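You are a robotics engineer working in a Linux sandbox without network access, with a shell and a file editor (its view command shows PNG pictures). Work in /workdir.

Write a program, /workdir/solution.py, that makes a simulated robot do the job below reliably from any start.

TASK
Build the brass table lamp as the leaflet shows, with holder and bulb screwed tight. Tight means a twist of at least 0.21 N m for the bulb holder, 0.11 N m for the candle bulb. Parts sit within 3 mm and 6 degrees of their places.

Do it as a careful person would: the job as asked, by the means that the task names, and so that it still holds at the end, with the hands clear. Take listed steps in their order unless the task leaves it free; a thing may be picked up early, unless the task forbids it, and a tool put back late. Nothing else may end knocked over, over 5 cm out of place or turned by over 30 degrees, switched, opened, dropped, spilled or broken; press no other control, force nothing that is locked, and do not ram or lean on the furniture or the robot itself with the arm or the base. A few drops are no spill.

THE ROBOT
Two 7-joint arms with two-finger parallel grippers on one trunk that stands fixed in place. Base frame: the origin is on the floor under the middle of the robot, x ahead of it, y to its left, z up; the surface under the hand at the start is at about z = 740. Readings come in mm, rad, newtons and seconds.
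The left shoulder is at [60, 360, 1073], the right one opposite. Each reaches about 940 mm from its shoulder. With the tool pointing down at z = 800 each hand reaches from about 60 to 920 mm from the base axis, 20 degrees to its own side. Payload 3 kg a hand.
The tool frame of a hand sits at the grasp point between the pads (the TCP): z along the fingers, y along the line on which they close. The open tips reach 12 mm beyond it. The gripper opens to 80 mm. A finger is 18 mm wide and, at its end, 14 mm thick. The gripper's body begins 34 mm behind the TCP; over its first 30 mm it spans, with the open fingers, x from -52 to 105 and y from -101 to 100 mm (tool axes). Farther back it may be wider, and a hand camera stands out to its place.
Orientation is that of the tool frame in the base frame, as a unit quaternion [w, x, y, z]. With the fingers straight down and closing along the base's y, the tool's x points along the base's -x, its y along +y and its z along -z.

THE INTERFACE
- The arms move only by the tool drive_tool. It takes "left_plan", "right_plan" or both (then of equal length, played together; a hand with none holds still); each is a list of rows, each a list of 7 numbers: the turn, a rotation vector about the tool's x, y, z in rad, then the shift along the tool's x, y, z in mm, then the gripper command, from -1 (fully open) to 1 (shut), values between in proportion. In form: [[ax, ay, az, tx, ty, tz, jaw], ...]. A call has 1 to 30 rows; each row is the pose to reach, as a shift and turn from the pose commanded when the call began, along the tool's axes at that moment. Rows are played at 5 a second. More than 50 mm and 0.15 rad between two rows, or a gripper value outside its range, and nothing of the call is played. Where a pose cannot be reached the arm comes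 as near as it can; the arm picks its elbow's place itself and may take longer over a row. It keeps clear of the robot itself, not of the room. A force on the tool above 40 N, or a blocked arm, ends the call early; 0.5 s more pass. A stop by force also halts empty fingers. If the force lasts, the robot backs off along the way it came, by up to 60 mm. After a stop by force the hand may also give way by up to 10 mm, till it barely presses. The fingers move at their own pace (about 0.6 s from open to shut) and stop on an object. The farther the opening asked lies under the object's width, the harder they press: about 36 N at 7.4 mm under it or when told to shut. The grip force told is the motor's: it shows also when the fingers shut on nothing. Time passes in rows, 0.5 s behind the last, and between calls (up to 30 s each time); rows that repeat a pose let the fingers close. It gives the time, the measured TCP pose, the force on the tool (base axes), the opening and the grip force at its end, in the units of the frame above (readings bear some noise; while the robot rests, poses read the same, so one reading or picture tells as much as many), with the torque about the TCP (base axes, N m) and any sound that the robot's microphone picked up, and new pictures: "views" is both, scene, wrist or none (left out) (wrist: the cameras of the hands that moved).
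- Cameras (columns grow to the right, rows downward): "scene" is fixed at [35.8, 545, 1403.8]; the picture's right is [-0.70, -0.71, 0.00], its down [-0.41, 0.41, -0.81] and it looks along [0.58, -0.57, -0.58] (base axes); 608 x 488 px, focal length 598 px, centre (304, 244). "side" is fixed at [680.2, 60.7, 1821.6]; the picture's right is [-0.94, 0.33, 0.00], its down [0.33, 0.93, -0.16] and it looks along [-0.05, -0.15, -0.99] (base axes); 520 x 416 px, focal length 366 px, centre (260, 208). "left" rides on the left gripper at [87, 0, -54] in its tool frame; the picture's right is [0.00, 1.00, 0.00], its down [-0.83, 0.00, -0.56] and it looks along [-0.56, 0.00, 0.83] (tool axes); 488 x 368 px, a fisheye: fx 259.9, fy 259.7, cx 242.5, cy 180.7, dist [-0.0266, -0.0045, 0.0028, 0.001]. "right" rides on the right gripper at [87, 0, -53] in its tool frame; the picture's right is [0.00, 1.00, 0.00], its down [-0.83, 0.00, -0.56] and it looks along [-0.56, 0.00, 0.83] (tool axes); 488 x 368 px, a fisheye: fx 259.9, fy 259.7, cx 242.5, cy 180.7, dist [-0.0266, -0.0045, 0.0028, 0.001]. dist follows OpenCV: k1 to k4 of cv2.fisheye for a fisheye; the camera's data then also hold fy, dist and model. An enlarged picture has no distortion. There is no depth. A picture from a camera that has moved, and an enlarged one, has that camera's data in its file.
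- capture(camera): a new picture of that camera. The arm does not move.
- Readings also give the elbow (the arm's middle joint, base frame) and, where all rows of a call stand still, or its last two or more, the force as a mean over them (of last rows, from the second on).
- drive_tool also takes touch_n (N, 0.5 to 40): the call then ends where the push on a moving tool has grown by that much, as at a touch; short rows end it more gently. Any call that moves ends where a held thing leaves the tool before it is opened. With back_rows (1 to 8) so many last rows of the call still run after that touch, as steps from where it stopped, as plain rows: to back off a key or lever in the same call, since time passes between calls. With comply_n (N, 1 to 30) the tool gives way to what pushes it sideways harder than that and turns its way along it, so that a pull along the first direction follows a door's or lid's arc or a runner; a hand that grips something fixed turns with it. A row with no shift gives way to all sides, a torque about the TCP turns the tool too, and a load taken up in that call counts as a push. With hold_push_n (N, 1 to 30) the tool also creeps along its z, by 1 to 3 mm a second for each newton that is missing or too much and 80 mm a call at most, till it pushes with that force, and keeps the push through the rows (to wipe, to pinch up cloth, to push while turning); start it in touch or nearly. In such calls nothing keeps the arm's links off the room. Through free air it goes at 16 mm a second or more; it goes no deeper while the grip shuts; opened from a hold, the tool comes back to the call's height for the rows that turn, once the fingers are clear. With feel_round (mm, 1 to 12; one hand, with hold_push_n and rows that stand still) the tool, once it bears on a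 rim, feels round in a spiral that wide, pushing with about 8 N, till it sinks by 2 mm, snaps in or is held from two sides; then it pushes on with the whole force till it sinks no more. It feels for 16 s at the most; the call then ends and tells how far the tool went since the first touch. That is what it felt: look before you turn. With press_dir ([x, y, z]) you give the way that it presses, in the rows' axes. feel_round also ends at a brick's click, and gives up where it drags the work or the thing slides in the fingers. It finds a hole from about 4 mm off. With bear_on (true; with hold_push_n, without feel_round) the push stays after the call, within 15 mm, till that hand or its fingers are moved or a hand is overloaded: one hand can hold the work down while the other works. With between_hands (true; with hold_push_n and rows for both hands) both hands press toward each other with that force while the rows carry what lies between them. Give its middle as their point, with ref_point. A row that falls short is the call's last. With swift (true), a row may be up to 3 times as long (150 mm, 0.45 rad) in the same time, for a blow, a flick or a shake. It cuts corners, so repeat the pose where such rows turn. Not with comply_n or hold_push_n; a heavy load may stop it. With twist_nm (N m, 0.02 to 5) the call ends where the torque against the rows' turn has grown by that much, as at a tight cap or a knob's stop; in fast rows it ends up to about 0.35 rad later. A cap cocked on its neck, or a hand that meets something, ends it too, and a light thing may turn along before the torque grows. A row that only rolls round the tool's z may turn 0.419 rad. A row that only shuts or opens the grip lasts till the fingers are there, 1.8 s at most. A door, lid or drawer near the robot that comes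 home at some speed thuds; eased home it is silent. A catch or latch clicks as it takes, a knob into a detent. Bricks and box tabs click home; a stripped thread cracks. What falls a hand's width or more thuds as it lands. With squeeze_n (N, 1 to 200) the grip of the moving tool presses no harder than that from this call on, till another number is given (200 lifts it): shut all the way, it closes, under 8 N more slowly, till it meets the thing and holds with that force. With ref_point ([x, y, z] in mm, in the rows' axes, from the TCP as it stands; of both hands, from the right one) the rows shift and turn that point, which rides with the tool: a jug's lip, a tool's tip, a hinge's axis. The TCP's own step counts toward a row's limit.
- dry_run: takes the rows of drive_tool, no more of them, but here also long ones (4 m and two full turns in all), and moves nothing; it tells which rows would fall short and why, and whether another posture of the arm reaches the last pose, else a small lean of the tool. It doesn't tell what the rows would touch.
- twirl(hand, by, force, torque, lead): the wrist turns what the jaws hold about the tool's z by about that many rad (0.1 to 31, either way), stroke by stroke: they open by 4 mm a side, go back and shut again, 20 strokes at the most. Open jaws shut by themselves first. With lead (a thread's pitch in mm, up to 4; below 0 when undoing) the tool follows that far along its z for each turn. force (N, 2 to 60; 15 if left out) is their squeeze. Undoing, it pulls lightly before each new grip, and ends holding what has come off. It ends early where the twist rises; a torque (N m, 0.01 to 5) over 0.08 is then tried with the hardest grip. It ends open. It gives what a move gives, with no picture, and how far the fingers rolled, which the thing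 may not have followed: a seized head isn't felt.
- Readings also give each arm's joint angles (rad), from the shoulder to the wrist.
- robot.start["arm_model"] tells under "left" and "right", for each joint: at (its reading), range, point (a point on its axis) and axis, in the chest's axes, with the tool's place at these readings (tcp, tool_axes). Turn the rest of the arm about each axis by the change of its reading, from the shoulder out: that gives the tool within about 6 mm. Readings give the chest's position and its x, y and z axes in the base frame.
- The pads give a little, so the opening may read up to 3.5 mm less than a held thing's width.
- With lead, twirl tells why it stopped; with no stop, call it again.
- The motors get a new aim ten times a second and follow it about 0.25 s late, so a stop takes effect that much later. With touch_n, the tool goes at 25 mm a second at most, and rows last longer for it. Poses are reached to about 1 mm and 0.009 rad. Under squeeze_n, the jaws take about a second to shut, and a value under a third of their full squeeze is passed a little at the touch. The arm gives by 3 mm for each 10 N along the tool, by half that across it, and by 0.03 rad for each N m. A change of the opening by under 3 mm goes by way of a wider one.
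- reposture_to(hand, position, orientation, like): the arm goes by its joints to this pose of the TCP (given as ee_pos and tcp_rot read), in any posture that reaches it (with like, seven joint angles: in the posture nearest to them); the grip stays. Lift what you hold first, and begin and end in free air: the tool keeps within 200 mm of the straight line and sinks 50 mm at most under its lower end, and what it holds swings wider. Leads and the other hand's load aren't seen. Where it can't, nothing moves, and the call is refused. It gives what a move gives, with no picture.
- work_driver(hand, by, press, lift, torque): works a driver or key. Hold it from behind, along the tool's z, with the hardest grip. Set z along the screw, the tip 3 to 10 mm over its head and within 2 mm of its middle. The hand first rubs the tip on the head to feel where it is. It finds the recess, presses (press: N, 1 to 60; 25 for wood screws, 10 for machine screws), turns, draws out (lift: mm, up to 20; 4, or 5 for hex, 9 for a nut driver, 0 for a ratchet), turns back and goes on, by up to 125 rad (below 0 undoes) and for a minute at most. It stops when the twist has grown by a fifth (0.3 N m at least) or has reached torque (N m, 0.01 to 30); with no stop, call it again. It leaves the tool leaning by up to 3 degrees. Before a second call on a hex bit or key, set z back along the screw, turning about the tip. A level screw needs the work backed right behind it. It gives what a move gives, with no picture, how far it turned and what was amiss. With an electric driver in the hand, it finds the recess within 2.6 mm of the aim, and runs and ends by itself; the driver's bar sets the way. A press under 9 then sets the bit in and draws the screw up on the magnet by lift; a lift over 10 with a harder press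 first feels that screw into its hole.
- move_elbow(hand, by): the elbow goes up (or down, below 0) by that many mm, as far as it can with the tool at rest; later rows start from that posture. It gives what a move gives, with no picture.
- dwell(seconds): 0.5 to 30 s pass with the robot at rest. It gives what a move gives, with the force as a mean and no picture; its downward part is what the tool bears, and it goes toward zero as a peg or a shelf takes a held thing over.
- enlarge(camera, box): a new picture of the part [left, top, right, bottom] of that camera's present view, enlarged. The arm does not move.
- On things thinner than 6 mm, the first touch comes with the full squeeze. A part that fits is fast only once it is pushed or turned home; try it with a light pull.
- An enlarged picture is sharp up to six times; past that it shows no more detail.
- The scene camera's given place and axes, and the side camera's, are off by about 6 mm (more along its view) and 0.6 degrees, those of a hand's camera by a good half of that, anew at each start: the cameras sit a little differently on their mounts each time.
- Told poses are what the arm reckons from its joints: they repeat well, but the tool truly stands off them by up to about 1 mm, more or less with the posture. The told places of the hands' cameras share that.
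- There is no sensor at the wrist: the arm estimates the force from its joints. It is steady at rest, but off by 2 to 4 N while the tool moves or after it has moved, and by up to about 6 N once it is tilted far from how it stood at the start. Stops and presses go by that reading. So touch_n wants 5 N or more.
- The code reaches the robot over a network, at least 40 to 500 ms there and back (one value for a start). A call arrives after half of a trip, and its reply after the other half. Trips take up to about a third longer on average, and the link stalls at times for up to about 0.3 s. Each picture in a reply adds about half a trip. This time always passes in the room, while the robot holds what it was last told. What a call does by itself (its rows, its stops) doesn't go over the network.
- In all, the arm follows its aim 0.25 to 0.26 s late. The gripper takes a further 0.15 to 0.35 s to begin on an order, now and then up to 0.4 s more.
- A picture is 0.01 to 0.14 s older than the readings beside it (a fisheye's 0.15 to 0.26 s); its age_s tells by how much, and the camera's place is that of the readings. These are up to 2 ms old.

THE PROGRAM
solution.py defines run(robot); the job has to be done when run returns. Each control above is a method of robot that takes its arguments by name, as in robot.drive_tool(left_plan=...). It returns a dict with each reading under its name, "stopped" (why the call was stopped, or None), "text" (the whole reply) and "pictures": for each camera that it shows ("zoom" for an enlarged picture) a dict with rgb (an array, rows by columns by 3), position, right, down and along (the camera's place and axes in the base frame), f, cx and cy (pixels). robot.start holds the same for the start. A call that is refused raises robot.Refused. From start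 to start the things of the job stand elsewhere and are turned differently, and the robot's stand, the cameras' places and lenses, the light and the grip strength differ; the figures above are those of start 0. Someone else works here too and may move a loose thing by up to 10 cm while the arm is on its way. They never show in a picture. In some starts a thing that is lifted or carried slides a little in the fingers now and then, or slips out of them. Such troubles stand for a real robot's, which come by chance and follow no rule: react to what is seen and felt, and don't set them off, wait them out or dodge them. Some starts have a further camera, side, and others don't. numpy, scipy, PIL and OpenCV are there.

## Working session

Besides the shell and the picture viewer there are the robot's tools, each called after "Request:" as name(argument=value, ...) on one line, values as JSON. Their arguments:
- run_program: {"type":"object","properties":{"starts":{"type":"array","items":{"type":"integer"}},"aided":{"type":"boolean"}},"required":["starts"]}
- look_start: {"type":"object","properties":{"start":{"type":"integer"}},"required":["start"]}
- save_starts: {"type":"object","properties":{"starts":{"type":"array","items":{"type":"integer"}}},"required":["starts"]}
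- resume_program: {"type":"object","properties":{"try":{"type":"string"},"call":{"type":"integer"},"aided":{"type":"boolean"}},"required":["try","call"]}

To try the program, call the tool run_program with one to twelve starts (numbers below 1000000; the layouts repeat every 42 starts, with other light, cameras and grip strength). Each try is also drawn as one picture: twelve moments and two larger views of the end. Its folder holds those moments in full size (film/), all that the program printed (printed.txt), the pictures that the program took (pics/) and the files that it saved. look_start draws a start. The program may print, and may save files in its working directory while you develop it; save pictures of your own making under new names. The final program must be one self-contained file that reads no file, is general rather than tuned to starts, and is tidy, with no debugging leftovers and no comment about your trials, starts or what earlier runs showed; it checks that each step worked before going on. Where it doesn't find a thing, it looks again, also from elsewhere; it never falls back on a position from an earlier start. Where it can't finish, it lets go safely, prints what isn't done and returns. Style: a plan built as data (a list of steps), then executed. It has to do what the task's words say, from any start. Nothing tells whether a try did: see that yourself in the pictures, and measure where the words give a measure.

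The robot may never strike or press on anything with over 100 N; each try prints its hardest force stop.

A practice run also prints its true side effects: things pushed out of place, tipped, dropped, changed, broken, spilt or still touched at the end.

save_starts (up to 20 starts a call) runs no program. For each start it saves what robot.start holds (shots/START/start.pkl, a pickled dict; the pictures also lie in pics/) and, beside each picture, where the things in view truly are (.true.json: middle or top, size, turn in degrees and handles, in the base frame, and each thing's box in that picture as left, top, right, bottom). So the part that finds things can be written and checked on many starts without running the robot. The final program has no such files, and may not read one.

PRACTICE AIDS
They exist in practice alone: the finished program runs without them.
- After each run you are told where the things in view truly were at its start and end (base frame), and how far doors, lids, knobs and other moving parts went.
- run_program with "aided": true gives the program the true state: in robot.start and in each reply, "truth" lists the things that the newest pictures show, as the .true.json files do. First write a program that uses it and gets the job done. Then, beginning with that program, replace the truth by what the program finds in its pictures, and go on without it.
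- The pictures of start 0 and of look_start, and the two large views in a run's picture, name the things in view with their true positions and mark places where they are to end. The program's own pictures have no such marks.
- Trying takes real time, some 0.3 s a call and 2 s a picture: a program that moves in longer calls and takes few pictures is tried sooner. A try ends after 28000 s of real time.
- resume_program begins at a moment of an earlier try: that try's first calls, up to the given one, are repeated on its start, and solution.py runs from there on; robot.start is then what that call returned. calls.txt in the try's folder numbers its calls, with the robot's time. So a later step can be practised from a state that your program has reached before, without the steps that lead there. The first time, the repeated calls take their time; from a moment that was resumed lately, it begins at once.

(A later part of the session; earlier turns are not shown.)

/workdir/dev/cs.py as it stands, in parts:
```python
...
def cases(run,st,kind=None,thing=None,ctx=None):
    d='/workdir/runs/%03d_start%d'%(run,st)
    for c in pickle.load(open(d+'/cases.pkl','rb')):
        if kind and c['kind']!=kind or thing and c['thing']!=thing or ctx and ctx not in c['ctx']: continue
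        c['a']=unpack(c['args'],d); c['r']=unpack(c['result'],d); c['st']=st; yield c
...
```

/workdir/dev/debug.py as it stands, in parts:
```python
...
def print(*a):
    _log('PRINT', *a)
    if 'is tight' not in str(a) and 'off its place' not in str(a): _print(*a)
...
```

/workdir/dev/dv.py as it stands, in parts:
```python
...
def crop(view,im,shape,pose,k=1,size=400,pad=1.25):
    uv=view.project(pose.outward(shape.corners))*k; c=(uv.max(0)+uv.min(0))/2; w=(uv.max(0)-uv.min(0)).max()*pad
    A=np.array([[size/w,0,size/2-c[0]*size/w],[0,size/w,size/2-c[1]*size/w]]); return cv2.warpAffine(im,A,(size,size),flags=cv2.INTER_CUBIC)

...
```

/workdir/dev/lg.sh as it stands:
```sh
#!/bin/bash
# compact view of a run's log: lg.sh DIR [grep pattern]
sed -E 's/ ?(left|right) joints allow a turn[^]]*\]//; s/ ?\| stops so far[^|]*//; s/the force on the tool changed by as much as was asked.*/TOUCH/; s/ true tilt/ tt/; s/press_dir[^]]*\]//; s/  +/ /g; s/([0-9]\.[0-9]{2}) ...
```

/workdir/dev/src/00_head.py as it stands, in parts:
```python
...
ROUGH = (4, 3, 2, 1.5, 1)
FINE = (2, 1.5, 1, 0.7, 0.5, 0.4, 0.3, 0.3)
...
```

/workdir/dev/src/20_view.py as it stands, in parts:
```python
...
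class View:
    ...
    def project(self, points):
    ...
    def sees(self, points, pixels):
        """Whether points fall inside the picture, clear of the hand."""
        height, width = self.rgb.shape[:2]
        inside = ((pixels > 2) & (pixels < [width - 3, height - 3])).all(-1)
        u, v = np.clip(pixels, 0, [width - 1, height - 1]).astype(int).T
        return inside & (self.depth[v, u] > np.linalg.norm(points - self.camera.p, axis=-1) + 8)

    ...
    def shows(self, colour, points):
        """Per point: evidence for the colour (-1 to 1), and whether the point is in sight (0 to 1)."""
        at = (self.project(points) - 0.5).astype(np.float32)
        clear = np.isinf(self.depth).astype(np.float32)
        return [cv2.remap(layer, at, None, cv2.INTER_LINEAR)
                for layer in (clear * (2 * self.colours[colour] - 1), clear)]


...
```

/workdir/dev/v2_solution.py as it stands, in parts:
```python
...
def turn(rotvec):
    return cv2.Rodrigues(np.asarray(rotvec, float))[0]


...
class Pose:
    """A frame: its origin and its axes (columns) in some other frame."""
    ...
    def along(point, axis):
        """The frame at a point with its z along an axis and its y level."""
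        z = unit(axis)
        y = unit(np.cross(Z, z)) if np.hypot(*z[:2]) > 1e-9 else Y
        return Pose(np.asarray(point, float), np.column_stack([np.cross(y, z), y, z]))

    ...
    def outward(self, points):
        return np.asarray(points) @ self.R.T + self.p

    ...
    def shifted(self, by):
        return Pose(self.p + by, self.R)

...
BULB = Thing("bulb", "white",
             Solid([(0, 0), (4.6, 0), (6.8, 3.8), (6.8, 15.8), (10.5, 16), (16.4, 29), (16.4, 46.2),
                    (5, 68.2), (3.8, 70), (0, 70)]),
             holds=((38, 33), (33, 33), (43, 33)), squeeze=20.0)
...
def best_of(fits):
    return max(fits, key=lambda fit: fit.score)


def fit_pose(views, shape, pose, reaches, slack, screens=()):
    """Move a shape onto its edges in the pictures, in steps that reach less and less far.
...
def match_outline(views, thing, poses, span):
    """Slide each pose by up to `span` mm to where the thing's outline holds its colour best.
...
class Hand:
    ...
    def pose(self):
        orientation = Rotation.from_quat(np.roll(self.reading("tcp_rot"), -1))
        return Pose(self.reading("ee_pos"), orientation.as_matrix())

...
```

Request:
run_program(starts=[217,221,224,230,234,238,249,251,212,228,246,232], aided=true)

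```text
start 217: the program ran to its end; ended at 1131 s after 645 calls; force stops 0; side effects: none; picture: runs/034_start217/film.png
truly, at the start (base frame, mm): lamp foot middle [558.0, -94.0, 821.0], turned -62.0 degrees; lamp collar middle [396.0, -6.0, 751.0], turned 129.0 degrees; fluted column middle [618.0, 222.0, 768.0], turned 83.0 degrees; china bead middle [683.0, -28.0, 753.0], turned -43.0 degrees; wooden sleeve middle [690.0, -113.0, 750.0], turned 39.0 degrees; brass cup middle [399.0, -191.0, 747.0], turned -174.0 degrees; glass chimney middle [428.0, -284.0, 796.0], turned 120.0 degrees; pleated shade middle [638.0, -488.0, 793.0], turned -144.0 degrees; bulb holder middle [333.0, -326.0, 760.0], turned -108.0 degrees; candle bulb middle [723.0, -237.0, 785.0], turned -176.0 degrees; parts board middle [609.0, -342.0, 754.0], turned -89.0 degrees; peg board middle [550.0, 100.0, 751.0], turned -90.0 degrees; leaflet middle [837.0, 35.0, 873.0], turned -88.0 degrees
truly, at the end (base frame, mm): lamp foot middle [558.0, -94.0, 821.0], turned -64.0 degrees; lamp collar middle [558.0, -94.0, 775.0], turned 116.0 degrees; fluted column middle [558.0, -94.0, 814.0], turned 76.0 degrees; china bead middle [558.0, -94.0, 855.0], turned -93.0 degrees; wooden sleeve middle [558.0, -95.0, 878.0], turned 110.0 degrees; brass cup middle [558.0, -94.0, 895.0], turned -155.0 degrees; glass chimney middle [557.0, -94.0, 948.0], turned 140.0 degrees; pleated shade middle [559.0, -94.0, 981.0], turned -145.0 degrees; bulb holder middle [558.0, -94.0, 912.0], turned 159.0 degrees; candle bulb middle [558.0, -94.0, 951.0], turned 52.0 degrees; parts board middle [609.0, -342.0, 754.0], turned -89.0 degrees
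Slide the column on, narrow end up: the column has slipped from the fingers.
Screw the bulb holder tight: the left arm did not get through.
The lamp is built.

start 221: the program ran to its end; ended at 1496 s after 625 calls; force stops 0; side effects: none; picture: runs/034_start221/film.png
truly, at the start (base frame, mm): lamp foot middle [593.0, -8.0, 821.0], turned -97.0 degrees; lamp collar middle [722.0, 238.0, 751.0], turned -115.0 degrees; fluted column middle [627.0, 354.0, 768.0], turned 169.0 degrees; china bead middle [401.0, -6.0, 753.0], turned -115.0 degrees; wooden sleeve middle [484.0, 236.0, 750.0], turned 95.0 degrees; brass cup middle [716.0, 47.0, 747.0], turned 64.0 degrees; glass chimney middle [336.0, -137.0, 796.0], turned -177.0 degrees; pleated shade middle [767.0, -309.0, 794.0], turned 111.0 degrees; bulb holder middle [467.0, 108.0, 760.0], turned -46.0 degrees; candle bulb middle [631.0, -292.0, 785.0], turned 158.0 degrees; peg board middle [594.0, 197.0, 751.0], turned -89.0 degrees; parts board middle [647.0, -254.0, 754.0], turned -80.0 degrees
truly, at the end (base frame, mm): lamp foot middle [593.0, -8.0, 821.0], turned -98.0 degrees; lamp collar middle [593.0, -8.0, 775.0], turned -176.0 degrees; fluted column middle [593.0, -9.0, 814.0], turned 138.0 degrees; china bead middle [594.0, -8.0, 855.0], turned -123.0 degrees; wooden sleeve middle [593.0, -7.0, 878.0], turned 61.0 degrees; brass cup middle [593.0, -9.0, 895.0], turned 2.0 degrees; glass chimney middle [592.0, -8.0, 948.0], turned -177.0 degrees; pleated shade middle [593.0, -7.0, 981.0], turned -152.0 degrees; bulb holder middle [593.0, -8.0, 912.0], turned 122.0 degrees; candle bulb middle [593.0, -8.0, 951.0], turned -163.0 degrees
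Screw the bulb tight: the bulb is not to be seen.
Screw the bulb tight: the bulb is not to be seen.
The lamp is built.

start 224: the program ran to its end; ended at 1245 s after 516 calls; force stops 0; side effects: none; picture: runs/034_start224/film.png
truly, at the start (base frame, mm): lamp foot middle [598.0, -93.0, 821.0], turned 23.0 degrees; lamp collar middle [387.0, -31.0, 751.0], turned -98.0 degrees; fluted column middle [369.0, 65.0, 768.0], turned -96.0 degrees; china bead middle [544.0, 255.0, 753.0], turned -30.0 degrees; wooden sleeve middle [704.0, 120.0, 750.0], turned -77.0 degrees; brass cup middle [688.0, -236.0, 757.0], turned -151.0 degrees; glass chimney middle [342.0, -348.0, 796.0], turned -24.0 degrees; pleated shade middle [644.0, -422.0, 797.0], turned 11.0 degrees; bulb holder middle [435.0, -163.0, 760.0], turned 175.0 degrees; candle bulb middle [439.0, -318.0, 775.0], turned -33.0 degrees; parts board middle [590.0, -315.0, 754.0], turned -90.0 degrees; peg board middle [550.0, 100.0, 751.0], turned -90.0 degrees; leaflet middle [871.0, -40.0, 873.0], turned -84.0 degrees
truly, at the end (base frame, mm): lamp foot middle [598.0, -93.0, 821.0], turned 22.0 degrees; lamp collar middle [598.0, -93.0, 775.0], turned -109.0 degrees; fluted column middle [599.0, -93.0, 814.0], turned -117.0 degrees; china bead middle [598.0, -94.0, 855.0], turned -52.0 degrees; wooden sleeve middle [599.0, -94.0, 878.0], turned -129.0 degrees; brass cup middle [599.0, -93.0, 895.0], turned -132.0 degrees; glass chimney middle [598.0, -93.0, 948.0], turned 46.0 degrees; pleated shade middle [599.0, -94.0, 981.0], turned 51.0 degrees; bulb holder middle [598.0, -93.0, 912.0], turned 151.0 degrees; candle bulb middle [598.0, -93.0, 951.0], turned -7.0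 degrees; parts board middle [590.0, -315.0, 754.0], turned -90.0 degrees
The lamp is built.

start 230: the program ran to its end; ended at 1172 s after 522 calls; force stops 0; side effects: none; picture: runs/034_start230/film.png
truly, at the start (base frame, mm): lamp foot middle [601.0, 24.0, 821.0], turned 2.0 degrees; lamp collar middle [458.0, -7.0, 751.0], turned 78.0 degrees; fluted column middle [449.0, 247.0, 753.0], turned -69.0 degrees; china bead middle [495.0, 384.0, 757.0], turned 27.0 degrees; wooden sleeve middle [706.0, -29.0, 750.0], turned 60.0 degrees; brass cup middle [427.0, -94.0, 747.0], turned -127.0 degrees; glass chimney middle [729.0, 120.0, 796.0], turned 98.0 degrees; pleated shade middle [626.0, -329.0, 796.0], turned 162.0 degrees; bulb holder middle [738.0, -111.0, 770.0], turned 164.0 degrees; candle bulb middle [497.0, -312.0, 775.0], turned -16.0 degrees; parts board middle [636.0, -207.0, 754.0], turned -89.0 degrees; peg board middle [562.0, 290.0, 751.0], turned -76.0 degrees
truly, at the end (base frame, mm): lamp foot middle [601.0, 23.0, 821.0], turned 2.0 degrees; lamp collar middle [602.0, 24.0, 775.0], turned 86.0 degrees; fluted column middle [602.0, 23.0, 814.0], turned 102.0 degrees; china bead middle [601.0, 24.0, 855.0], turned 57.0 degrees; wooden sleeve middle [601.0, 23.0, 878.0], turned 0.0 degrees; brass cup middle [602.0, 23.0, 895.0], turned -108.0 degrees; glass chimney middle [601.0, 23.0, 948.0], turned 78.0 degrees; pleated shade middle [602.0, 24.0, 981.0], turned 149.0 degrees; bulb holder middle [601.0, 23.0, 912.0], turned 143.0 degrees; candle bulb middle [601.0, 23.0, 951.0], turned 23.0 degrees; peg board middle [562.0, 290.0, 751.0], turned -76.0 degrees
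The lamp is built.

start 234: the program ran to its end; ended at 1134 s after 513 calls; force stops 0; side effects: none; picture: runs/034_start234/film.png
truly, at the start (base frame, mm): lamp foot middle [633.0, -8.0, 821.0], turned -92.0 degrees; lamp collar middle [527.0, 132.0, 751.0], turned -164.0 degrees; fluted column middle [847.0, -48.0, 768.0], turned 19.0 degrees; china bead middle [745.0, 92.0, 753.0], turned -52.0 degrees; wooden sleeve middle [440.0, 190.0, 750.0], turned 134.0 degrees; brass cup middle [478.0, -99.0, 747.0], turned -53.0 degrees; glass chimney middle [642.0, -151.0, 806.0], turned -122.0 degrees; pleated shade middle [726.0, -318.0, 797.0], turned 44.0 degrees; bulb holder middle [741.0, -55.0, 760.0], turned 149.0 degrees; candle bulb middle [499.0, 16.0, 775.0], turned -58.0 degrees; peg board middle [650.0, 200.0, 751.0], turned -90.0 degrees; parts board middle [698.0, -253.0, 754.0], turned -97.0 degrees
truly, at the end (base frame, mm): lamp foot middle [633.0, -8.0, 821.0], turned -93.0 degrees; lamp collar middle [633.0, -8.0, 775.0], turned -114.0 degrees; fluted column middle [633.0, -8.0, 814.0], turned 88.0 degrees; china bead middle [633.0, -7.0, 855.0], turned -62.0 degrees; wooden sleeve middle [633.0, -8.0, 878.0], turned 122.0 degrees; brass cup middle [633.0, -8.0, 895.0], turned -54.0 degrees; glass chimney middle [633.0, -8.0, 948.0], turned -101.0 degrees; pleated shade middle [633.0, -8.0, 981.0], turned 73.0 degrees; bulb holder middle [633.0, -8.0, 912.0], turned -177.0 degrees; candle bulb middle [633.0, -8.0, 951.0], turned -79.0 degrees
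The lamp is built.

start 238: the program ran to its end; ended at 1219 s after 577 calls; force stops 0; side effects: none; picture: runs/034_start238/film.png
truly, at the start (base frame, mm): lamp foot middle [422.0, -51.0, 821.0], turned 69.0 degrees; lamp collar middle [682.0, 171.0, 761.0], turned -4.0 degrees; fluted column middle [567.0, -77.0, 768.0], turned 165.0 degrees; china bead middle [419.0, 121.0, 753.0], turned -3.0 degrees; wooden sleeve middle [453.0, 218.0, 750.0], turned -92.0 degrees; brass cup middle [316.0, -305.0, 747.0], turned -118.0 degrees; glass chimney middle [561.0, -191.0, 806.0], turned 19.0 degrees; pleated shade middle [659.0, -419.0, 794.0], turned -29.0 degrees; bulb holder middle [353.0, -189.0, 760.0], turned 1.0 degrees; candle bulb middle [434.0, -189.0, 775.0], turned -134.0 degrees; peg board middle [600.0, 146.0, 751.0], turned -102.0 degrees; parts board middle [595.0, -288.0, 754.0], turned -87.0 degrees; leaflet middle [900.0, -81.0, 873.0], turned -85.0 degrees
truly, at the end (base frame, mm): lamp foot middle [422.0, -51.0, 821.0], turned 69.0 degrees; lamp collar middle [422.0, -52.0, 775.0], turned -53.0 degrees; fluted column middle [422.0, -51.0, 814.0], turned 154.0 degrees; china bead middle [421.0, -52.0, 855.0], turned -23.0 degrees; wooden sleeve middle [422.0, -51.0, 878.0], turned -131.0 degrees; brass cup middle [421.0, -51.0, 895.0], turned -108.0 degrees; glass chimney middle [422.0, -51.0, 948.0], turned 38.0 degrees; pleated shade middle [423.0, -50.0, 981.0], turned -34.0 degrees; bulb holder middle [422.0, -51.0, 912.0], turned 12.0 degrees; candle bulb middle [422.0, -51.0, 951.0], turned -105.0 degrees; parts board middle [595.0, -288.0, 754.0], turned -87.0 degrees
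Slide the cup on, open side up: the cup has slipped from the fingers.
The lamp is built.

start 249: the program ran to its end; ended at 1261 s after 626 calls; force stops 0; side effects: none; picture: runs/034_start249/film.png
truly, at the start (base frame, mm): lamp foot middle [517.0, -41.0, 821.0], turned 125.0 degrees; lamp collar middle [804.0, 135.0, 751.0], turned 28.0 degrees; fluted column middle [754.0, -50.0, 768.0], turned -99.0 degrees; china bead middle [661.0, 78.0, 763.0], turned 149.0 degrees; wooden sleeve middle [684.0, -48.0, 750.0], turned -99.0 degrees; brass cup middle [563.0, -206.0, 747.0], turned -86.0 degrees; glass chimney middle [836.0, 45.0, 796.0], turned -149.0 degrees; pleated shade middle [808.0, -425.0, 794.0], turned -135.0 degrees; bulb holder middle [658.0, -246.0, 770.0], turned -104.0 degrees; candle bulb middle [624.0, -175.0, 775.0], turned -97.0 degrees; peg board middle [641.0, 160.0, 751.0], turned -96.0 degrees; parts board middle [755.0, -280.0, 754.0], turned -92.0 degrees
truly, at the end (base frame, mm): lamp foot middle [515.0, -45.0, 821.0], turned 121.0 degrees; lamp collar middle [515.0, -44.0, 775.0], turned 3.0 degrees; fluted column middle [515.0, -45.0, 814.0], turned -92.0 degrees; china bead middle [515.0, -45.0, 855.0], turned 134.0 degrees; wooden sleeve middle [515.0, -44.0, 878.0], turned -93.0 degrees; brass cup middle [515.0, -45.0, 895.0], turned -51.0 degrees; glass chimney middle [516.0, -45.0, 948.0], turned 151.0 degrees; pleated shade middle [515.0, -44.0, 981.0], turned -86.0 degrees; bulb holder middle [515.0, -45.0, 912.0], turned -126.0 degrees; candle bulb middle [515.0, -45.0, 951.0], turned -78.0 degrees
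Set the shade on the chimney: the shade has slipped from the fingers.
The lamp is built.

start 251: the program ran to its end; ended at 1401 s after 572 calls; force stops 0; side effects: none; picture: runs/034_start251/film.png
truly, at the start (base frame, mm): lamp foot middle [648.0, 94.0, 821.0], turned 84.0 degrees; lamp collar middle [664.0, 444.0, 751.0], turned -13.0 degrees; fluted column middle [594.0, 413.0, 753.0], turned -172.0 degrees; china bead middle [718.0, 274.0, 763.0], turned 38.0 degrees; wooden sleeve middle [735.0, 418.0, 750.0], turned 31.0 degrees; brass cup middle [823.0, 141.0, 747.0], turned 109.0 degrees; glass chimney middle [854.0, 32.0, 796.0], turned 69.0 degrees; pleated shade middle [801.0, -257.0, 795.0], turned 12.0 degrees; bulb holder middle [481.0, -24.0, 760.0], turned -85.0 degrees; candle bulb middle [633.0, -254.0, 775.0], turned -146.0 degrees; peg board middle [676.0, 282.0, 751.0], turned -85.0 degrees; parts board middle [743.0, -130.0, 754.0], turned -88.0 degrees
truly, at the end (base frame, mm): lamp foot middle [649.0, 94.0, 821.0], turned 83.0 degrees; lamp collar middle [649.0, 95.0, 775.0], turned -38.0 degrees; fluted column middle [648.0, 93.0, 814.0], turned 147.0 degrees; china bead middle [649.0, 94.0, 855.0], turned 26.0 degrees; wooden sleeve middle [649.0, 93.0, 878.0], turned 7.0 degrees; brass cup middle [649.0, 95.0, 895.0], turned 107.0 degrees; glass chimney middle [648.0, 94.0, 948.0], turned 119.0 degrees; pleated shade middle [649.0, 95.0, 981.0], turned -11.0 degrees; bulb holder middle [649.0, 94.0, 912.0], turned -95.0 degrees; candle bulb middle [649.0, 94.0, 951.0], turned -127.0 degrees
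Screw the bulb holder tight: the bulb holder is not where it was.
The lamp is built.

start 212: the program ran to its end; ended at 1427 s after 686 calls; force stops 0; side effects: none; picture: runs/034_start212/film.png
truly, at the start (base frame, mm): lamp foot middle [680.0, 18.0, 821.0], turned 154.0 degrees; lamp collar middle [492.0, 219.0, 751.0], turned 60.0 degrees; fluted column middle [720.0, 267.0, 753.0], turned -91.0 degrees; china bead middle [613.0, 349.0, 753.0], turned 5.0 degrees; wooden sleeve middle [429.0, -15.0, 750.0], turned -92.0 degrees; brass cup middle [538.0, -37.0, 747.0], turned 83.0 degrees; glass chimney middle [461.0, 52.0, 796.0], turned -61.0 degrees; pleated shade middle [693.0, -342.0, 796.0], turned -3.0 degrees; bulb holder middle [768.0, -82.0, 755.0], turned -31.0 degrees; candle bulb middle [572.0, -379.0, 775.0], turned -101.0 degrees; parts board middle [629.0, -225.0, 754.0], turned -88.0 degrees; peg board middle [600.0, 200.0, 751.0], turned -90.0 degrees
truly, at the end (base frame, mm): lamp foot middle [679.0, 18.0, 821.0], turned 153.0 degrees; lamp collar middle [679.0, 18.0, 775.0], turned -71.0 degrees; fluted column middle [679.0, 18.0, 814.0], turned -144.0 degrees; china bead middle [680.0, 18.0, 855.0], turned -27.0 degrees; wooden sleeve middle [679.0, 18.0, 878.0], turned -145.0 degrees; brass cup middle [679.0, 18.0, 895.0], turned 81.0 degrees; glass chimney middle [679.0, 18.0, 948.0], turned -61.0 degrees; pleated shade middle [680.0, 17.0, 981.0], turned -17.0 degrees; bulb holder middle [679.0, 18.0, 912.0], turned -54.0 degrees; candle bulb middle [679.0, 18.0, 951.0], turned -63.0 degrees
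Slide the collar onto the rod: the collar has slipped from the fingers.
Screw the bulb holder tight: the bulb holder has slipped from the fingers.
The lamp is built.

start 228: the program ran to its end; ended at 1314 s after 581 calls; force stops 0; side effects: none; picture: runs/034_start228/film.png
truly, at the start (base frame, mm): lamp foot middle [590.0, -50.0, 821.0], turned -90.0 degrees; lamp collar middle [745.0, -56.0, 751.0], turned -178.0 degrees; fluted column middle [376.0, 124.0, 768.0], turned 105.0 degrees; china bead middle [713.0, 223.0, 753.0], turned 160.0 degrees; wooden sleeve middle [378.0, 179.0, 750.0], turned -179.0 degrees; brass cup middle [456.0, 32.0, 747.0], turned 71.0 degrees; glass chimney middle [775.0, -89.0, 765.0], turned -43.0 degrees; pleated shade middle [509.0, -405.0, 792.0], turned 164.0 degrees; bulb holder middle [691.0, -252.0, 770.0], turned -159.0 degrees; candle bulb middle [472.0, -246.0, 775.0], turned -94.0 degrees; parts board middle [641.0, -261.0, 754.0], turned -87.0 degrees; peg board middle [600.0, 150.0, 751.0], turned -90.0 degrees; leaflet middle [916.0, 67.0, 873.0], turned -85.0 degrees
truly, at the end (base frame, mm): lamp foot middle [590.0, -51.0, 821.0], turned -92.0 degrees; lamp collar middle [590.0, -50.0, 775.0], turned -160.0 degrees; fluted column middle [590.0, -51.0, 814.0], turned 103.0 degrees; china bead middle [589.0, -51.0, 855.0], turned 107.0 degrees; wooden sleeve middle [590.0, -51.0, 878.0], turned 166.0 degrees; brass cup middle [590.0, -51.0, 895.0], turned 58.0 degrees; glass chimney middle [589.0, -51.0, 948.0], turned 65.0 degrees; pleated shade middle [591.0, -50.0, 981.0], turned -172.0 degrees; bulb holder middle [590.0, -51.0, 912.0], turned 53.0 degrees; candle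 bulb middle [590.0, -51.0, 951.0], turned -75.0 degrees
The lamp is built.

start 246: the program ran to its end; ended at 1358 s after 652 calls; force stops 0; side effects: none; picture: runs/034_start246/film.png
truly, at the start (base frame, mm): lamp foot middle [513.0, -36.0, 821.0], turned 56.0 degrees; lamp collar middle [794.0, 29.0, 751.0], turned -76.0 degrees; fluted column middle [662.0, -76.0, 768.0], turned -154.0 degrees; china bead middle [439.0, 172.0, 753.0], turned 12.0 degrees; wooden sleeve middle [632.0, 27.0, 750.0], turned -22.0 degrees; brass cup middle [518.0, -307.0, 747.0], turned -55.0 degrees; glass chimney middle [848.0, -91.0, 764.0], turned 175.0 degrees; pleated shade middle [750.0, -283.0, 797.0], turned -91.0 degrees; bulb holder middle [787.0, -15.0, 760.0], turned 26.0 degrees; candle bulb middle [624.0, -422.0, 775.0], turned 114.0 degrees; peg board middle [650.0, 150.0, 751.0], turned -90.0 degrees; parts board middle [706.0, -252.0, 754.0], turned -91.0 degrees
truly, at the end (base frame, mm): lamp foot middle [512.0, -37.0, 821.0], turned 53.0 degrees; lamp collar middle [512.0, -36.0, 775.0], turned -106.0 degrees; fluted column middle [512.0, -37.0, 814.0], turned -142.0 degrees; china bead middle [512.0, -36.0, 855.0], turned -5.0 degrees; wooden sleeve middle [513.0, -36.0, 878.0], turned -16.0 degrees; brass cup middle [512.0, -36.0, 895.0], turned -28.0 degrees; glass chimney middle [513.0, -37.0, 948.0], turned 152.0 degrees; pleated shade middle [513.0, -35.0, 981.0], turned -79.0 degrees; bulb holder middle [512.0, -37.0, 912.0], turned 64.0 degrees; candle bulb middle [512.0, -37.0, 951.0], turned 153.0 degrees
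Set the shade on the chimney: the shade is not where it was.
Set the shade on the chimney: the shade does not go down into place.
Set the shade on the chimney: the shade is not in its place.
The lamp is built.

start 232: the program ran to its end; ended at 1281 s after 578 calls; force stops 0; side effects: none; picture: runs/034_start232/film.png
truly, at the start (base frame, mm): lamp foot middle [661.0, 58.0, 821.0], turned -90.0 degrees; lamp collar middle [687.0, 397.0, 751.0], turned 62.0 degrees; fluted column middle [604.0, 246.0, 778.0], turned 116.0 degrees; china bead middle [533.0, 54.0, 753.0], turned -75.0 degrees; wooden sleeve middle [784.0, 126.0, 750.0], turned 76.0 degrees; brass cup middle [399.0, -153.0, 747.0], turned 111.0 degrees; glass chimney middle [758.0, -16.0, 765.0], turned 170.0 degrees; pleated shade middle [798.0, -279.0, 793.0], turned 97.0 degrees; bulb holder middle [421.0, 19.0, 760.0], turned 150.0 degrees; candle bulb middle [620.0, -340.0, 775.0], turned -32.0 degrees; parts board middle [657.0, -208.0, 754.0], turned -89.0 degrees; peg board middle [603.0, 239.0, 751.0], turned -97.0 degrees
truly, at the end (base frame, mm): lamp foot middle [659.0, 55.0, 821.0], turned -97.0 degrees; lamp collar middle [659.0, 55.0, 775.0], turned 15.0 degrees; fluted column middle [658.0, 54.0, 814.0], turned 0.0 degrees; china bead middle [659.0, 55.0, 855.0], turned -112.0 degrees; wooden sleeve middle [659.0, 54.0, 878.0], turned -2.0 degrees; brass cup middle [658.0, 55.0, 895.0], turned 102.0 degrees; glass chimney middle [658.0, 55.0, 948.0], turned -52.0 degrees; pleated shade middle [658.0, 56.0, 981.0], turned -170.0 degrees; bulb holder middle [659.0, 55.0, 912.0], turned 122.0 degrees; candle bulb middle [659.0, 55.0, 951.0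], turned -5.0 degrees
Slide the column on, narrow end up: the column has slipped from the fingers.
The lamp is built.
```

```bash
cd /workdir; echo == 217; dev/lg.sh runs/034_start217 . 230 | grep -B7 -A6 "did not get through"; echo == 221; dev/lg.sh runs/034_start221 'bulb( at|$|  *$)|PRINT|do Screw the bulb t' 130 | awk '/do Screw the bulb tight/{f=1} f' | grep -v "holder" | head -24
```

```text
== 217
 434 622.3 pick 4.5s left [ 332.4 -325.9 764.7] yaw -20 lean 0 held [0. 0. 5.] [0. 0.] open 44 gaps [ 7. 12.7 20. ]
 438 640.7 fit_pose 0.1s score 0.53 bulb holder at [ 333.4 -326.4 759.6] tilt 0.0 | err [ 0.4 -0.4 -0.4] tt 0
 438 640.7 fit_pose 0.1s score 0.53 bulb holder at [ 333.4 -326.4 759.6] tilt 0.0 | err [ 0.4 -0.4 -0.4] tt 0
 439 642.2 sink 
 440 644.2 sunk [ 332.9 -326.1 764.3] True short -0.4 F [-0.7 0.1 1.1]
 444 648.8 measure_foot left 
 446 650.4 drive_tool {} [333.2, -326.4, 860.1] F [0.3, -0.1, -1.4] gap 29.6 left hand out of reach, approached as far as the arm can: row 3 (row 3: the arm would meet the other arm; short by 13.0 mm and 0.0 rad)
 446 650.4 PRINT Screw the bulb holder tight: the left arm did not get through.
 446 650.4 back_off
 447 651.2 drive_tool {} [333.5, -326.4, 861.1] F [-0.9, -0.1, -1.6] gap 29.6 left hand out of reach, approached as far as the arm can: row 1 (row 1: the arm would meet the other arm; short by 20.0 mm and 0.0 rad)
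 449 659.1 unwind
 450 659.9 unwound left [ 380.1 440.7 1099.6] [-13. -41. -1. 152. -0. 70. -14.]
 451 659.9 measure_foot left 
 455 666.6 fit_pose 0.2s score 0.58 foot at [558.9 -94.1 820.5] tilt 0.0 | err [ 0.9 -0.1 -0.5] tt 0
== 221
 362 875.6 do Screw the bulb tight
 383 918.3 sightings 3.2s score 0.36 bulb at [790.8 304.6 762.5] tilt 69.1 | err [159.8 596.6 -22.5] tt 0
 383 918.3 confirm bulb 
 393 939.5 identify 8.5s score 0.07 bulb at [1076. -258.8 787.1] tilt 161.1 | err [445. 33.2 2.1] tt 0
 393 939.5 sightings 3.3s score 0.36 bulb at [790.8 304.6 762.5] tilt 69.1 | err [159.8 596.6 -22.5] tt 0
 393 939.5 PRINT Screw the bulb tight: the bulb is not to be seen.
 402 970.9 fit_mounted 0.9s score 0.15 bulb at [596. -9.5 972.3] tilt 12.5 | err [-35. 282.5 187.3] tt 0
 411 989.1 fit_mounted 2.0s score 0.10 bulb at [593.4 -7.6 952.3] tilt 3.5 | err [-37.6 284.4 167.3] tt 0
 429 1026.7 sightings 3.5s score 0.38 bulb at [778.6 17.6 761.4] tilt 90.0 | err [147.6 309.6 -23.6] tt 0
 429 1026.7 sightings 3.2s score 0.38 bulb at [778.6 17.6 761.4] tilt 90.0 | err [147.6 309.6 -23.6] tt 0
 429 1026.7 PRINT Screw the bulb tight: the bulb is not to be seen.
 437 1050.3 fit_mounted 0.9s score 0.12 bulb at [592.8 -8. 952.7] tilt 4.6 | err [-38.2 284. 167.7] tt 0
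 446 1069.1 fit_mounted 1.8s score 0.10 bulb at [594.9 -7. 949.4] tilt 6.1 | err [-36.1 285. 164.4] tt 0
 464 1106.6 sightings 2.8s score 0.51 bulb at [ 631.4 -292. 780. ] tilt 0.0 | err [ 0.4 0. -5. ] tt 0
 464 1106.6 confirm bulb 
 478 1131.7 identify 5.4s score 0.60 bulb at [ 631.2 -291.9 784.3] tilt 0.0 | err [ 0.2 0.1 -0.7] tt 0
 478 1131.7 grasp bulb 
 482 1146.6 fit_pose 0.1s score 0.63 bulb at [ 631.4 -292. 784.3] tilt 0.0 | err [ 0.4 -0. -0.7] tt 0
 482 1146.6 fit_pose 0.0s score 0.63 bulb at [ 631.4 -292. 784.3] tilt 0.0 | err [ 0.4 -0. -0.7] tt 0
 493 1166.2 fit_held 0.3s score 0.59 bulb at [592.4 -8.1 987.3] tilt 0.4 | err [ 0.4 -0.1 -0.7] tt 0
 533 1309.7 fit_mounted 0.1s score 0.62 bulb at [592.9 -8.1 950.7] tilt 0.2 | err [-0.1 -0.1 -0.3] tt 0
 533 1309.7 PRINT The bulb is tight at 0.44 N m.
 625 1495.5 PRINT The lamp is built.
```

```bash
cd /workdir; dev/lg.sh runs/034_start246 . 200 | awk '/do Set the shade/{f=1} f' | grep -v "match_outline\|unw\|back_off\|recheck\|board at\|leaflet at" | head -60
```

```text
 488 1051.5 do Set the shade on the chimney
 490 1060.9 confirm shade 
 502 1073.9 identify 4.4s score 0.72 shade at [ 750.5 -282.5 797.5] tilt 0.0 | err [0.5 0.5 0.5] tt 0
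 502 1073.9 grasp shade 
 503 1073.9 pick 1.8s right [ 750.5 -282.5 839.5] yaw 50 lean 0 held [ 0. 0. 42.] [0. 0.] open 30 gaps [ 4.3 20. 20. ]
 506 1087.4 fit_pose 0.1s score 0.03 shade at [ 750.1 -281.7 797.5] tilt 0.0 | err [ 9.1 -52.7 0.5] tt 0
 506 1087.4 fit_pose 0.1s score 0.04 shade at [ 748.8 -281.9 797.5] tilt 0.0 | err [ 7.8 -52.9 0.5] tt 0
 506 1087.4 PRINT Set the shade on the chimney: the shade is not where it was.
 509 1094.4 confirm shade 
 521 1107.4 identify 9.5s score 0.22 shade at [ 745.2 -258. 778.5] tilt 119.8 | err [ 4.2 -29. -18.5] tt 0
 521 1107.4 survey
 540 1149.0 sightings 2.1s score 0.80 shade at [ 745.5 -229.7 792. ] tilt 0.0 | err [ 4.5 -0.7 -5. ] tt 0
 540 1149.0 confirm shade 
 554 1169.4 identify 4.0s score 0.73 shade at [ 741.5 -228.4 797.5] tilt 0.0 | err [0.5 0.6 0.5] tt 0
 554 1169.4 sightings 0.2s score 0.26 foot at [508.5 -40.4 819. ] tilt 0.0 | err [-3.5 -3.4 -2. ] tt 0
 554 1169.4 grasp shade 
 555 1169.4 pick 0.2s right [ 741.5 -228.4 839.5] yaw 60 lean 0 held [ 0. 0. 42.] [0. 0.] open 30 gaps [ 4.3 20. 20. ]
 558 1179.4 fit_pose 0.1s score 0.65 shade at [ 741.3 -228.9 797.4] tilt 0.0 | err [0.3 0.1 0.4] tt 0
 558 1179.4 fit_pose 0.0s score 0.65 shade at [ 741.3 -228.9 797.4] tilt 0.0 | err [0.3 0.1 0.4] tt 0
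 559 1180.9 sink 
 560 1182.9 sunk [ 741.8 -228.6 839.3] True short -0.2 F [ 0.9 -0.7 1.9]
 564 1187.6 measure_foot right 
 568 1195.3 fit_pose 0.2s score 0.58 foot at [512.5 -37. 820.5] tilt 0.0 | err [ 0.5 0. -0.5] tt 0
 569 1198.3 measure_grip right
 570 1198.3 fit_held 0.3s score 0.14 shade at [ 513. -33.1 1056.4] tilt 3.6 | err [0. 2.9 1.4] tt 0
 570 1198.3 held [ 0. 0. 42.] axis deg [0. 0.] gap 15.5 j [ -7. 0. 43. 112. 0. 68. -45.]
 571 1200.2 sink 
 572 1203.8 drive_tool {'touch_n': 6} [513.6, -36.9, 1036.8] F [0.3, -0.7, 1.4] gap 15.5 stopped in row 14 (right hand): TOUCH
 573 1204.8 drive_tool {'touch_n': 6} [513.1, -37.3, 1036.7] F [0.5, -0.3, 1.9] gap 15.5 stopped in row 2 (right hand): TOUCH
 573 1204.8 sunk [ 513.1 -37.3 1036.7] False short 16.7 F [ 0.5 -0.3 1.9]
 574 1221.9 drive_tool {'hold_push_n': 7, 'feel_round': 4, '} [513.8, -36.8, 1035.8] F [-1.5, -0.4, 5.9] gap 15.5 the right tool went since the first touch: [0.9, 0.4, -1.1]
 574 1221.9 sink 
 575 1223.0 drive_tool {'touch_n': 6} [513.3, -36.7, 1035.5] F [-0.9, 0.5, -0.3] gap 15.5 stopped in row 2 (right hand): TOUCH
 576 1224.1 drive_tool {'touch_n': 6} [514.0, -37.3, 1035.5] F [0.4, -0.6, 0.3] gap 15.5 stopped in row 2 (right hand): TOUCH
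 576 1224.1 sunk [ 514. -37.3 1035.5] False short 15.5 F [ 0.4 -0.6 0.3]
 576 1224.1 PRINT Set the shade on the chimney: the shade does not go down into place.
 579 1230.5 measure_foot right 
 582 1235.5 fit_pose 0.2s score 0.59 foot at [512.5 -36.8 820.5] tilt 0.0 | err [ 0.5 0.2 -0.5] tt 0
 583 1238.7 measure_grip right
 584 1238.7 fit_held 0.3s score 0.27 shade at [ 512.7 -33.8 1059. ] tilt 2.6 | err [-0.3 2.2 1. ] tt 0
 584 1238.7 held [-1.9 0.5 53.5] axis deg [-2.5 0.2] gap 15.5 j [ 17. 0. 19. 112. -0. 68. -44.]
 589 1245.5 sink 
 590 1249.7 drive_tool {'touch_n': 6} [512.7, -40.8, 1035.3] F [0.6, 0.6, 0.8] gap 15.5 stopped in row 17 (right hand): TOUCH
 590 1249.7 sunk [ 512.7 -40.8 1035.3] True short 3.9 F [0.6 0.6 0.8]
 590 1249.7 let_go right
 592 1252.8 inspect Set the shade on the chimney
 598 1259.9 fit_pose 0.4s score 0.57 foot at [512.3 -36.6 820.5] tilt 0.0 | err [ 0.3 0.4 -0.5] tt 0
 598 1259.9 fit_pose 0.2s score 0.59 foot at [512.3 -36.5 819.8] tilt 0.0 | err [ 0.3 0.5 -1.2] tt 0
 598 1259.9 fit_mounted 0.2s score 0.67 shade at [512.3 -39.3 981.1] tilt 0.0 | err [ 0.3 -0.3 0.1] tt 0
 608 1276.6 fit_pose 0.8s score 0.59 foot at [512.4 -36.4 820.5] tilt 0.0 | err [ 0.4 0.6 -0.5] tt 0
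 608 1276.6 fit_pose 0.3s score 0.61 foot at [512.4 -36.3 819.8] tilt 0.0 | err [ 0.4 0.7 -1.2] tt 0
 608 1276.6 fit_mounted 0.5s score 0.66 shade at [512.4 -39.1 981. ] tilt 0.0 | err [ 0.4 -0.1 0. ] tt 0
 608 1276.6 PRINT Set the shade on the chimney: the shade is not in its place.
 610 1283.1 inspect Set the shade on the chimney
 616 1291.4 fit_pose 0.4s score 0.61 foot at [512.4 -36.1 820.5] tilt 0.0 | err [ 0.4 0.9 -0.5] tt 0
 616 1291.4 fit_pose 0.1s score 0.61 foot at [512.4 -36.1 820.5] tilt 0.0 | err [ 0.4 0.9 -0.5] tt 0
 616 1291.4 fit_mounted 0.2s score 0.68 shade at [511.9 -38.9 981.1] tilt 0.1 | err [-0.1 0.1 0.1] tt 0
 625 1304.9 fit_pose 0.8s score 0.62 foot at [512.3 -36.2 820.5] tilt 0.0 | err [ 0.3 0.8 -0.5] tt 0
 625 1304.9 fit_pose 0.4s score 0.63 foot at [512.4 -36.2 820. ] tilt 0.0 | err [ 0.4 0.8 -1. ] tt 0
 625 1304.9 fit_mounted 0.4s score 0.67 shade at [512. -38.9 981. ] tilt 0.0 | err [ 0. 0.1 -0. ] tt 0
```

```bash
cd /workdir/dev; cat > t55.py <<'E'
from cs import *
import sys
def fh(views, shape, expected, tool, slids, cap):
    across = tool.R[:, 1]
    starts = [Pose(tool.p - slid * Z, turn(across * swung)) * expected.shifted(-tool.p) for swung in (0, -0.15, 0.15) for slid in slids]
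    out=[]
    for start in starts:
        ref = start if cap else expected
        def slack(pose):
            shift = ref.outward(shape.middle) - pose.outward(shape.middle)
            swung = np.cross(pose.axis, expected.axis)
            rows = np.diag([0.3] * 3 + [15] * 3)
            return rows, rows @ np.r_[shift, swung]
        out.append(fit_pose(views, shape, start, ROUGH + FINE, slack))
    return best_of(out)
runs=[(int(f.split('/')[3][:3]),int(f.split('start')[1].split('/')[0])) for f in sorted(glob.glob('/workdir/runs/02[569]_start*/cases.pkl')+glob.glob('/workdir/runs/03[34]_start*/cases.pkl'))]
n=0
for run,st in runs[int(sys.argv[1])::2]:
    for c in cases(run,st,'fit_held'):
        views,shape,exp,tool=c['a']; r=c['r']; t=np.array(c['truth']['centre']); n+=1
        e0=r.pose.outward(shape.middle)-t; slide=exp.outward(shape.middle)-t
        f=fh(views,shape,exp,tool,(0,5,10,15),False); e1=f.pose.outward(shape.middle)-t
        if np.linalg.norm(e0)>2.5 or np.linalg.norm(e1-e0)>0.7 or np.linalg.norm(slide)>4:
            g=fh(views,shape,exp,tool,(0,5,10,15),True)
            print(run,st,c['thing'],c['ctx'][-2][:4],'slide',slide.round(0),'tt',c['truth']['tilt'],'| %.2f'%r.score,e0.round(1),'| %.2f'%f.score,e1.round(1),'| %.2f'%g.score,(g.pose.outward(shape.middle)-t).round(1),flush=True)
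print(n)
E
export OMP_NUM_THREADS=1; (timeout 560 python3 t55.py 0 > a.out 2>&1 &); timeout 560 python3 t55.py 1 > b.out 2>&1; sleep 20; cat a.out b.out | sed 's/  */ /g' | sort | cut -c1-150 | head -50
```

```text
213
215
25 23 cup do slide [0. 1. 5.] tt 0 | 0.49 [0.4 1.1 0. ] | 0.50 [0.4 1.1 0. ] | 0.53 [ 0.5 1.5 -0.7]
25 23 shade do slide [5. 7. 1.] tt 13 | 0.69 [0.4 1. 0.3] | 0.69 [0.4 1. 0.3] | 0.68 [0.2 0.8 0. ]
25 33 shade do slide [ 0. -1. 9.] tt 0 | 0.61 [ 0.2 -1.1 0.5] | 0.61 [ 0.2 -1.1 0.5] | 0.60 [ 0.2 -0.9 -0.3]
25 40 column do slide [-0. 0. 1.] tt 0 | 0.47 [-0.3 0. -1.3] | 0.68 [ 0.4 1. -9.8] | 0.68 [ 0.8 1.9 -10.3]
26 127 shade do slide [-1. -1. 4.] tt 0 | 0.64 [-0.5 -0. -0.7] | 0.64 [-0.5 -0. -0.7] | 0.64 [-0.5 -0. -0.7]
26 128 bulb holder do slide [-0. 1. 0.] tt 1 | 0.43 [ 0.9 2.3 -2. ] | 0.44 [-0.1 0.4 -9.7] | 0.48 [ 5. 9.6 -9.5]
26 128 column do slide [-0. -1. 0.] tt 0 | 0.47 [ 0.2 -0.5 -1. ] | 0.69 [ 0.6 0.5 -7.7] | 0.62 [ 0.9 1.3 -8.1]
33 0 bead put_ slide [ 1. -0. 0.] tt 89 | 0.24 [-0.4 2.5 0.8] | 0.24 [-0.4 2.5 0.8] | 0.29 [ 0.9 0. -0.6]
33 0 bead put_ slide [0. 0. 0.] tt 75 | 0.27 [ 0.2 0.8 -2.8] | 0.27 [ 0.2 0.8 -2.8] | 0.28 [ 0.2 0.8 -3.2]
33 31 bulb put_ slide [-0. 5. -1.] tt 92 | 0.60 [-0.5 -0.2 0. ] | 0.60 [-0.5 -0.2 0. ] | 0.61 [-0.6 -0.2 0.2]
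33 4 bulb holder do slide [-1. -1. 0.] tt 0 | 0.45 [-1. -0.4 1.5] | 0.67 [-1. -0.5 0.3] | 0.72 [-1. -0.6 -0.4]
33 4 bulb holder put_ slide [ 0. -1. 2.] tt 75 | 0.45 [0.1 0.3 1.7] | 0.62 [ 0.1 -0.2 0.5] | 0.52 [ 0.1 -0.3 -0.9]
33 4 column put_ slide [ 0. 0. -2.] tt 89 | 0.74 [ 1.5 0.9 -1.9] | 0.74 [ 1.5 0.9 -1.9] | 0.75 [ 1.7 0.9 -2. ]
33 9 bulb holder do slide [-1. -1. 2.] tt 2 | 0.60 [-0.6 -2.5 -1.3] | 0.60 [-0.6 -2.5 -1.3] | 0.66 [-0.6 -2.6 -2.1]
34 212 bulb holder do slide [-1. 1. 0.] tt 1 | 0.13 [-0.5 -0.8 -4. ] | 0.14 [ 1.7 -0.9 -8.3] | 0.13 [ 1.7 -1. -7. ]
34 212 column do slide [-0. -1. 0.] tt 1 | 0.43 [ 0.1 -0.5 -1.7] | 0.66 [ 0.5 0.2 -9.5] | 0.60 [ 1.7 2.9 -10.1]
34 246 chimney do slide [-1. 5. -1.] tt 173 | 0.37 [-0.4 -0.6 -1.1] | 0.37 [-0.4 -0.6 -1.1] | 0.36 [-0.3 -1.3 -2.2]
34 246 shade do slide [-0. -1. 15.] tt 0 | 0.14 [0. 2.9 1.4] | 0.66 [-0.4 -0.2 0.7] | 0.68 [-0.3 0.2 0.1]
34 246 shade do slide [-0. 0. 13.] tt 0 | 0.27 [-0.3 2.2 1. ] | 0.68 [-0.4 0.3 0.7] | 0.69 [-0.4 0.4 -0.1]
```

```bash
cd /workdir/dev; cat > t56.py <<'E'
from cs import *
C=list(cases(34,221,'sightings','bulb'))
c=[c for c in C if c['n']==383][0]; views=c['a'][0]
for f in c['r']: print('%.2f'%f.score,f.pose.outward(BULB.shape.middle))
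true=Pose.along([631,-292,750],Z)
print('true',match_outline(views,BULB,[true],5)[0].score, [v.source.grey for v in views[::4]])
ims=[]
for v in views:
    m=true.outward(BULB.shape.middle)[None]
    if v.sees(m,v.project(m))[0]:
        ims.append(crop(v,v.rgb[:,:,::-1].copy(),BULB.shape,true,size=280,pad=2.5)); uv=v.project(m)[0].astype(int); px=v.rgb[uv[1],uv[0]]; print(v.hand,px,v.shows('white',m[None])[0])
cv2.imwrite('m.png',np.hstack(ims[:4]))
E
OMP_NUM_THREADS=1 python3 t56.py; grep -n -A32 "def colour_map\|def classes\|def shows" src/20_view.py | head -75; ./lg.sh ../runs/034_start221 'leaflet at' | head -6
```

```text
0.36 [790.8  304.6  762.46]
0.27 [786.8  233.6  762.46]
0.26 [782.6 122.4 761.4]
0.26 [782.6 122.4 761.4]
0.25 [784.  228.  761.4]
0.20 [1045.8  -250.4   762.46]
true 0.5325676815114757 [array([101.88, 104.37,  99.86], dtype=float32), array([101.94, 101.88,  95.6 ], dtype=float32)]
right [162 156 140] [[0.97]]
right [158 156 143] [[0.97]]
right [155 151 136] [[0.96]]
right [156 156 140] [[0.97]]
left [150 139 122] [[0.26]]
left [161 149 131] [[0.87]]
93:    def shows(self, colour, points):
94-        """Per point: evidence for the colour (-1 to 1), and whether the point is in sight (0 to 1)."""
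95-        at = (self.project(points) - 0.5).astype(np.float32)
96-        clear = np.isinf(self.depth).astype(np.float32)
97-        return [cv2.remap(layer, at, None, cv2.INTER_LINEAR)
98-                for layer in (clear * (2 * self.colours[colour] - 1), clear)]
99-
100-
101-@dataclass
102-class Match:
103-    """Model edge points against the edges of one picture."""
104-    points: np.ndarray      # base frame
105-    pulls: np.ndarray       # base-frame directions, square to the edge and to the line of sight
106-    misses: np.ndarray      # mm from each point to its edge, along its pull
107-    weights: np.ndarray     # 0 to 1: how clear that edge is
108-
109-
110-def match_edges(view, shape, pose, reach, screens=()):
111-    """Look for an edge within about `reach` mm of each edge point of a shape at a pose."""
112-    eye = view.camera.p
113-    points, tangents = shape.edges(pose.inward(eye))
114-    points, tangents = pose.outward(points), tangents @ pose.R.T
115-    seen = view.sees(points, view.project(points))
116-    for solid, place in screens:
117-        seen &= ~solid.hides(place.inward(points), place.inward(eye))
118-    if seen.sum() < 5:
119-        return Match(np.zeros((0, 3)), np.zeros((0, 3)), np.zeros(0), np.zeros(0))
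120-    points, tangents = points[seen], tangents[seen]
121-    pixels = view.project(points)
122-    pulls = unit(np.cross(tangents, points - eye))
123-    along = unit(view.project(points + 0.1 * tangents) - pixels)
124-    across = along[:, ::-1] * [1, -1]
125-    gain = ((view.project(points + 0.1 * pulls) - pixels) * across).sum(1) * 10
 22 41.8 sightings 1.3s score 0.66 leaflet at [846. 112. 872.5] tilt 0.0 | err [-25. -4. -0.5] tt 0
 22 41.8 fit_pose 0.1s score 0.62 leaflet at [875.4 115.8 872.5] tilt 0.0 | err [ 4.4 -0.2 -0.5] tt 0
 76 154.5 sightings 2.6s score 0.66 leaflet at [846. 114. 872.5] tilt 0.0 | err [-25. -2. -0.5] tt 0
 76 154.5 fit_pose 0.1s score 0.66 leaflet at [872.2 115. 872.5] tilt 0.0 | err [ 1.2 -1. -0.5] tt 0
```

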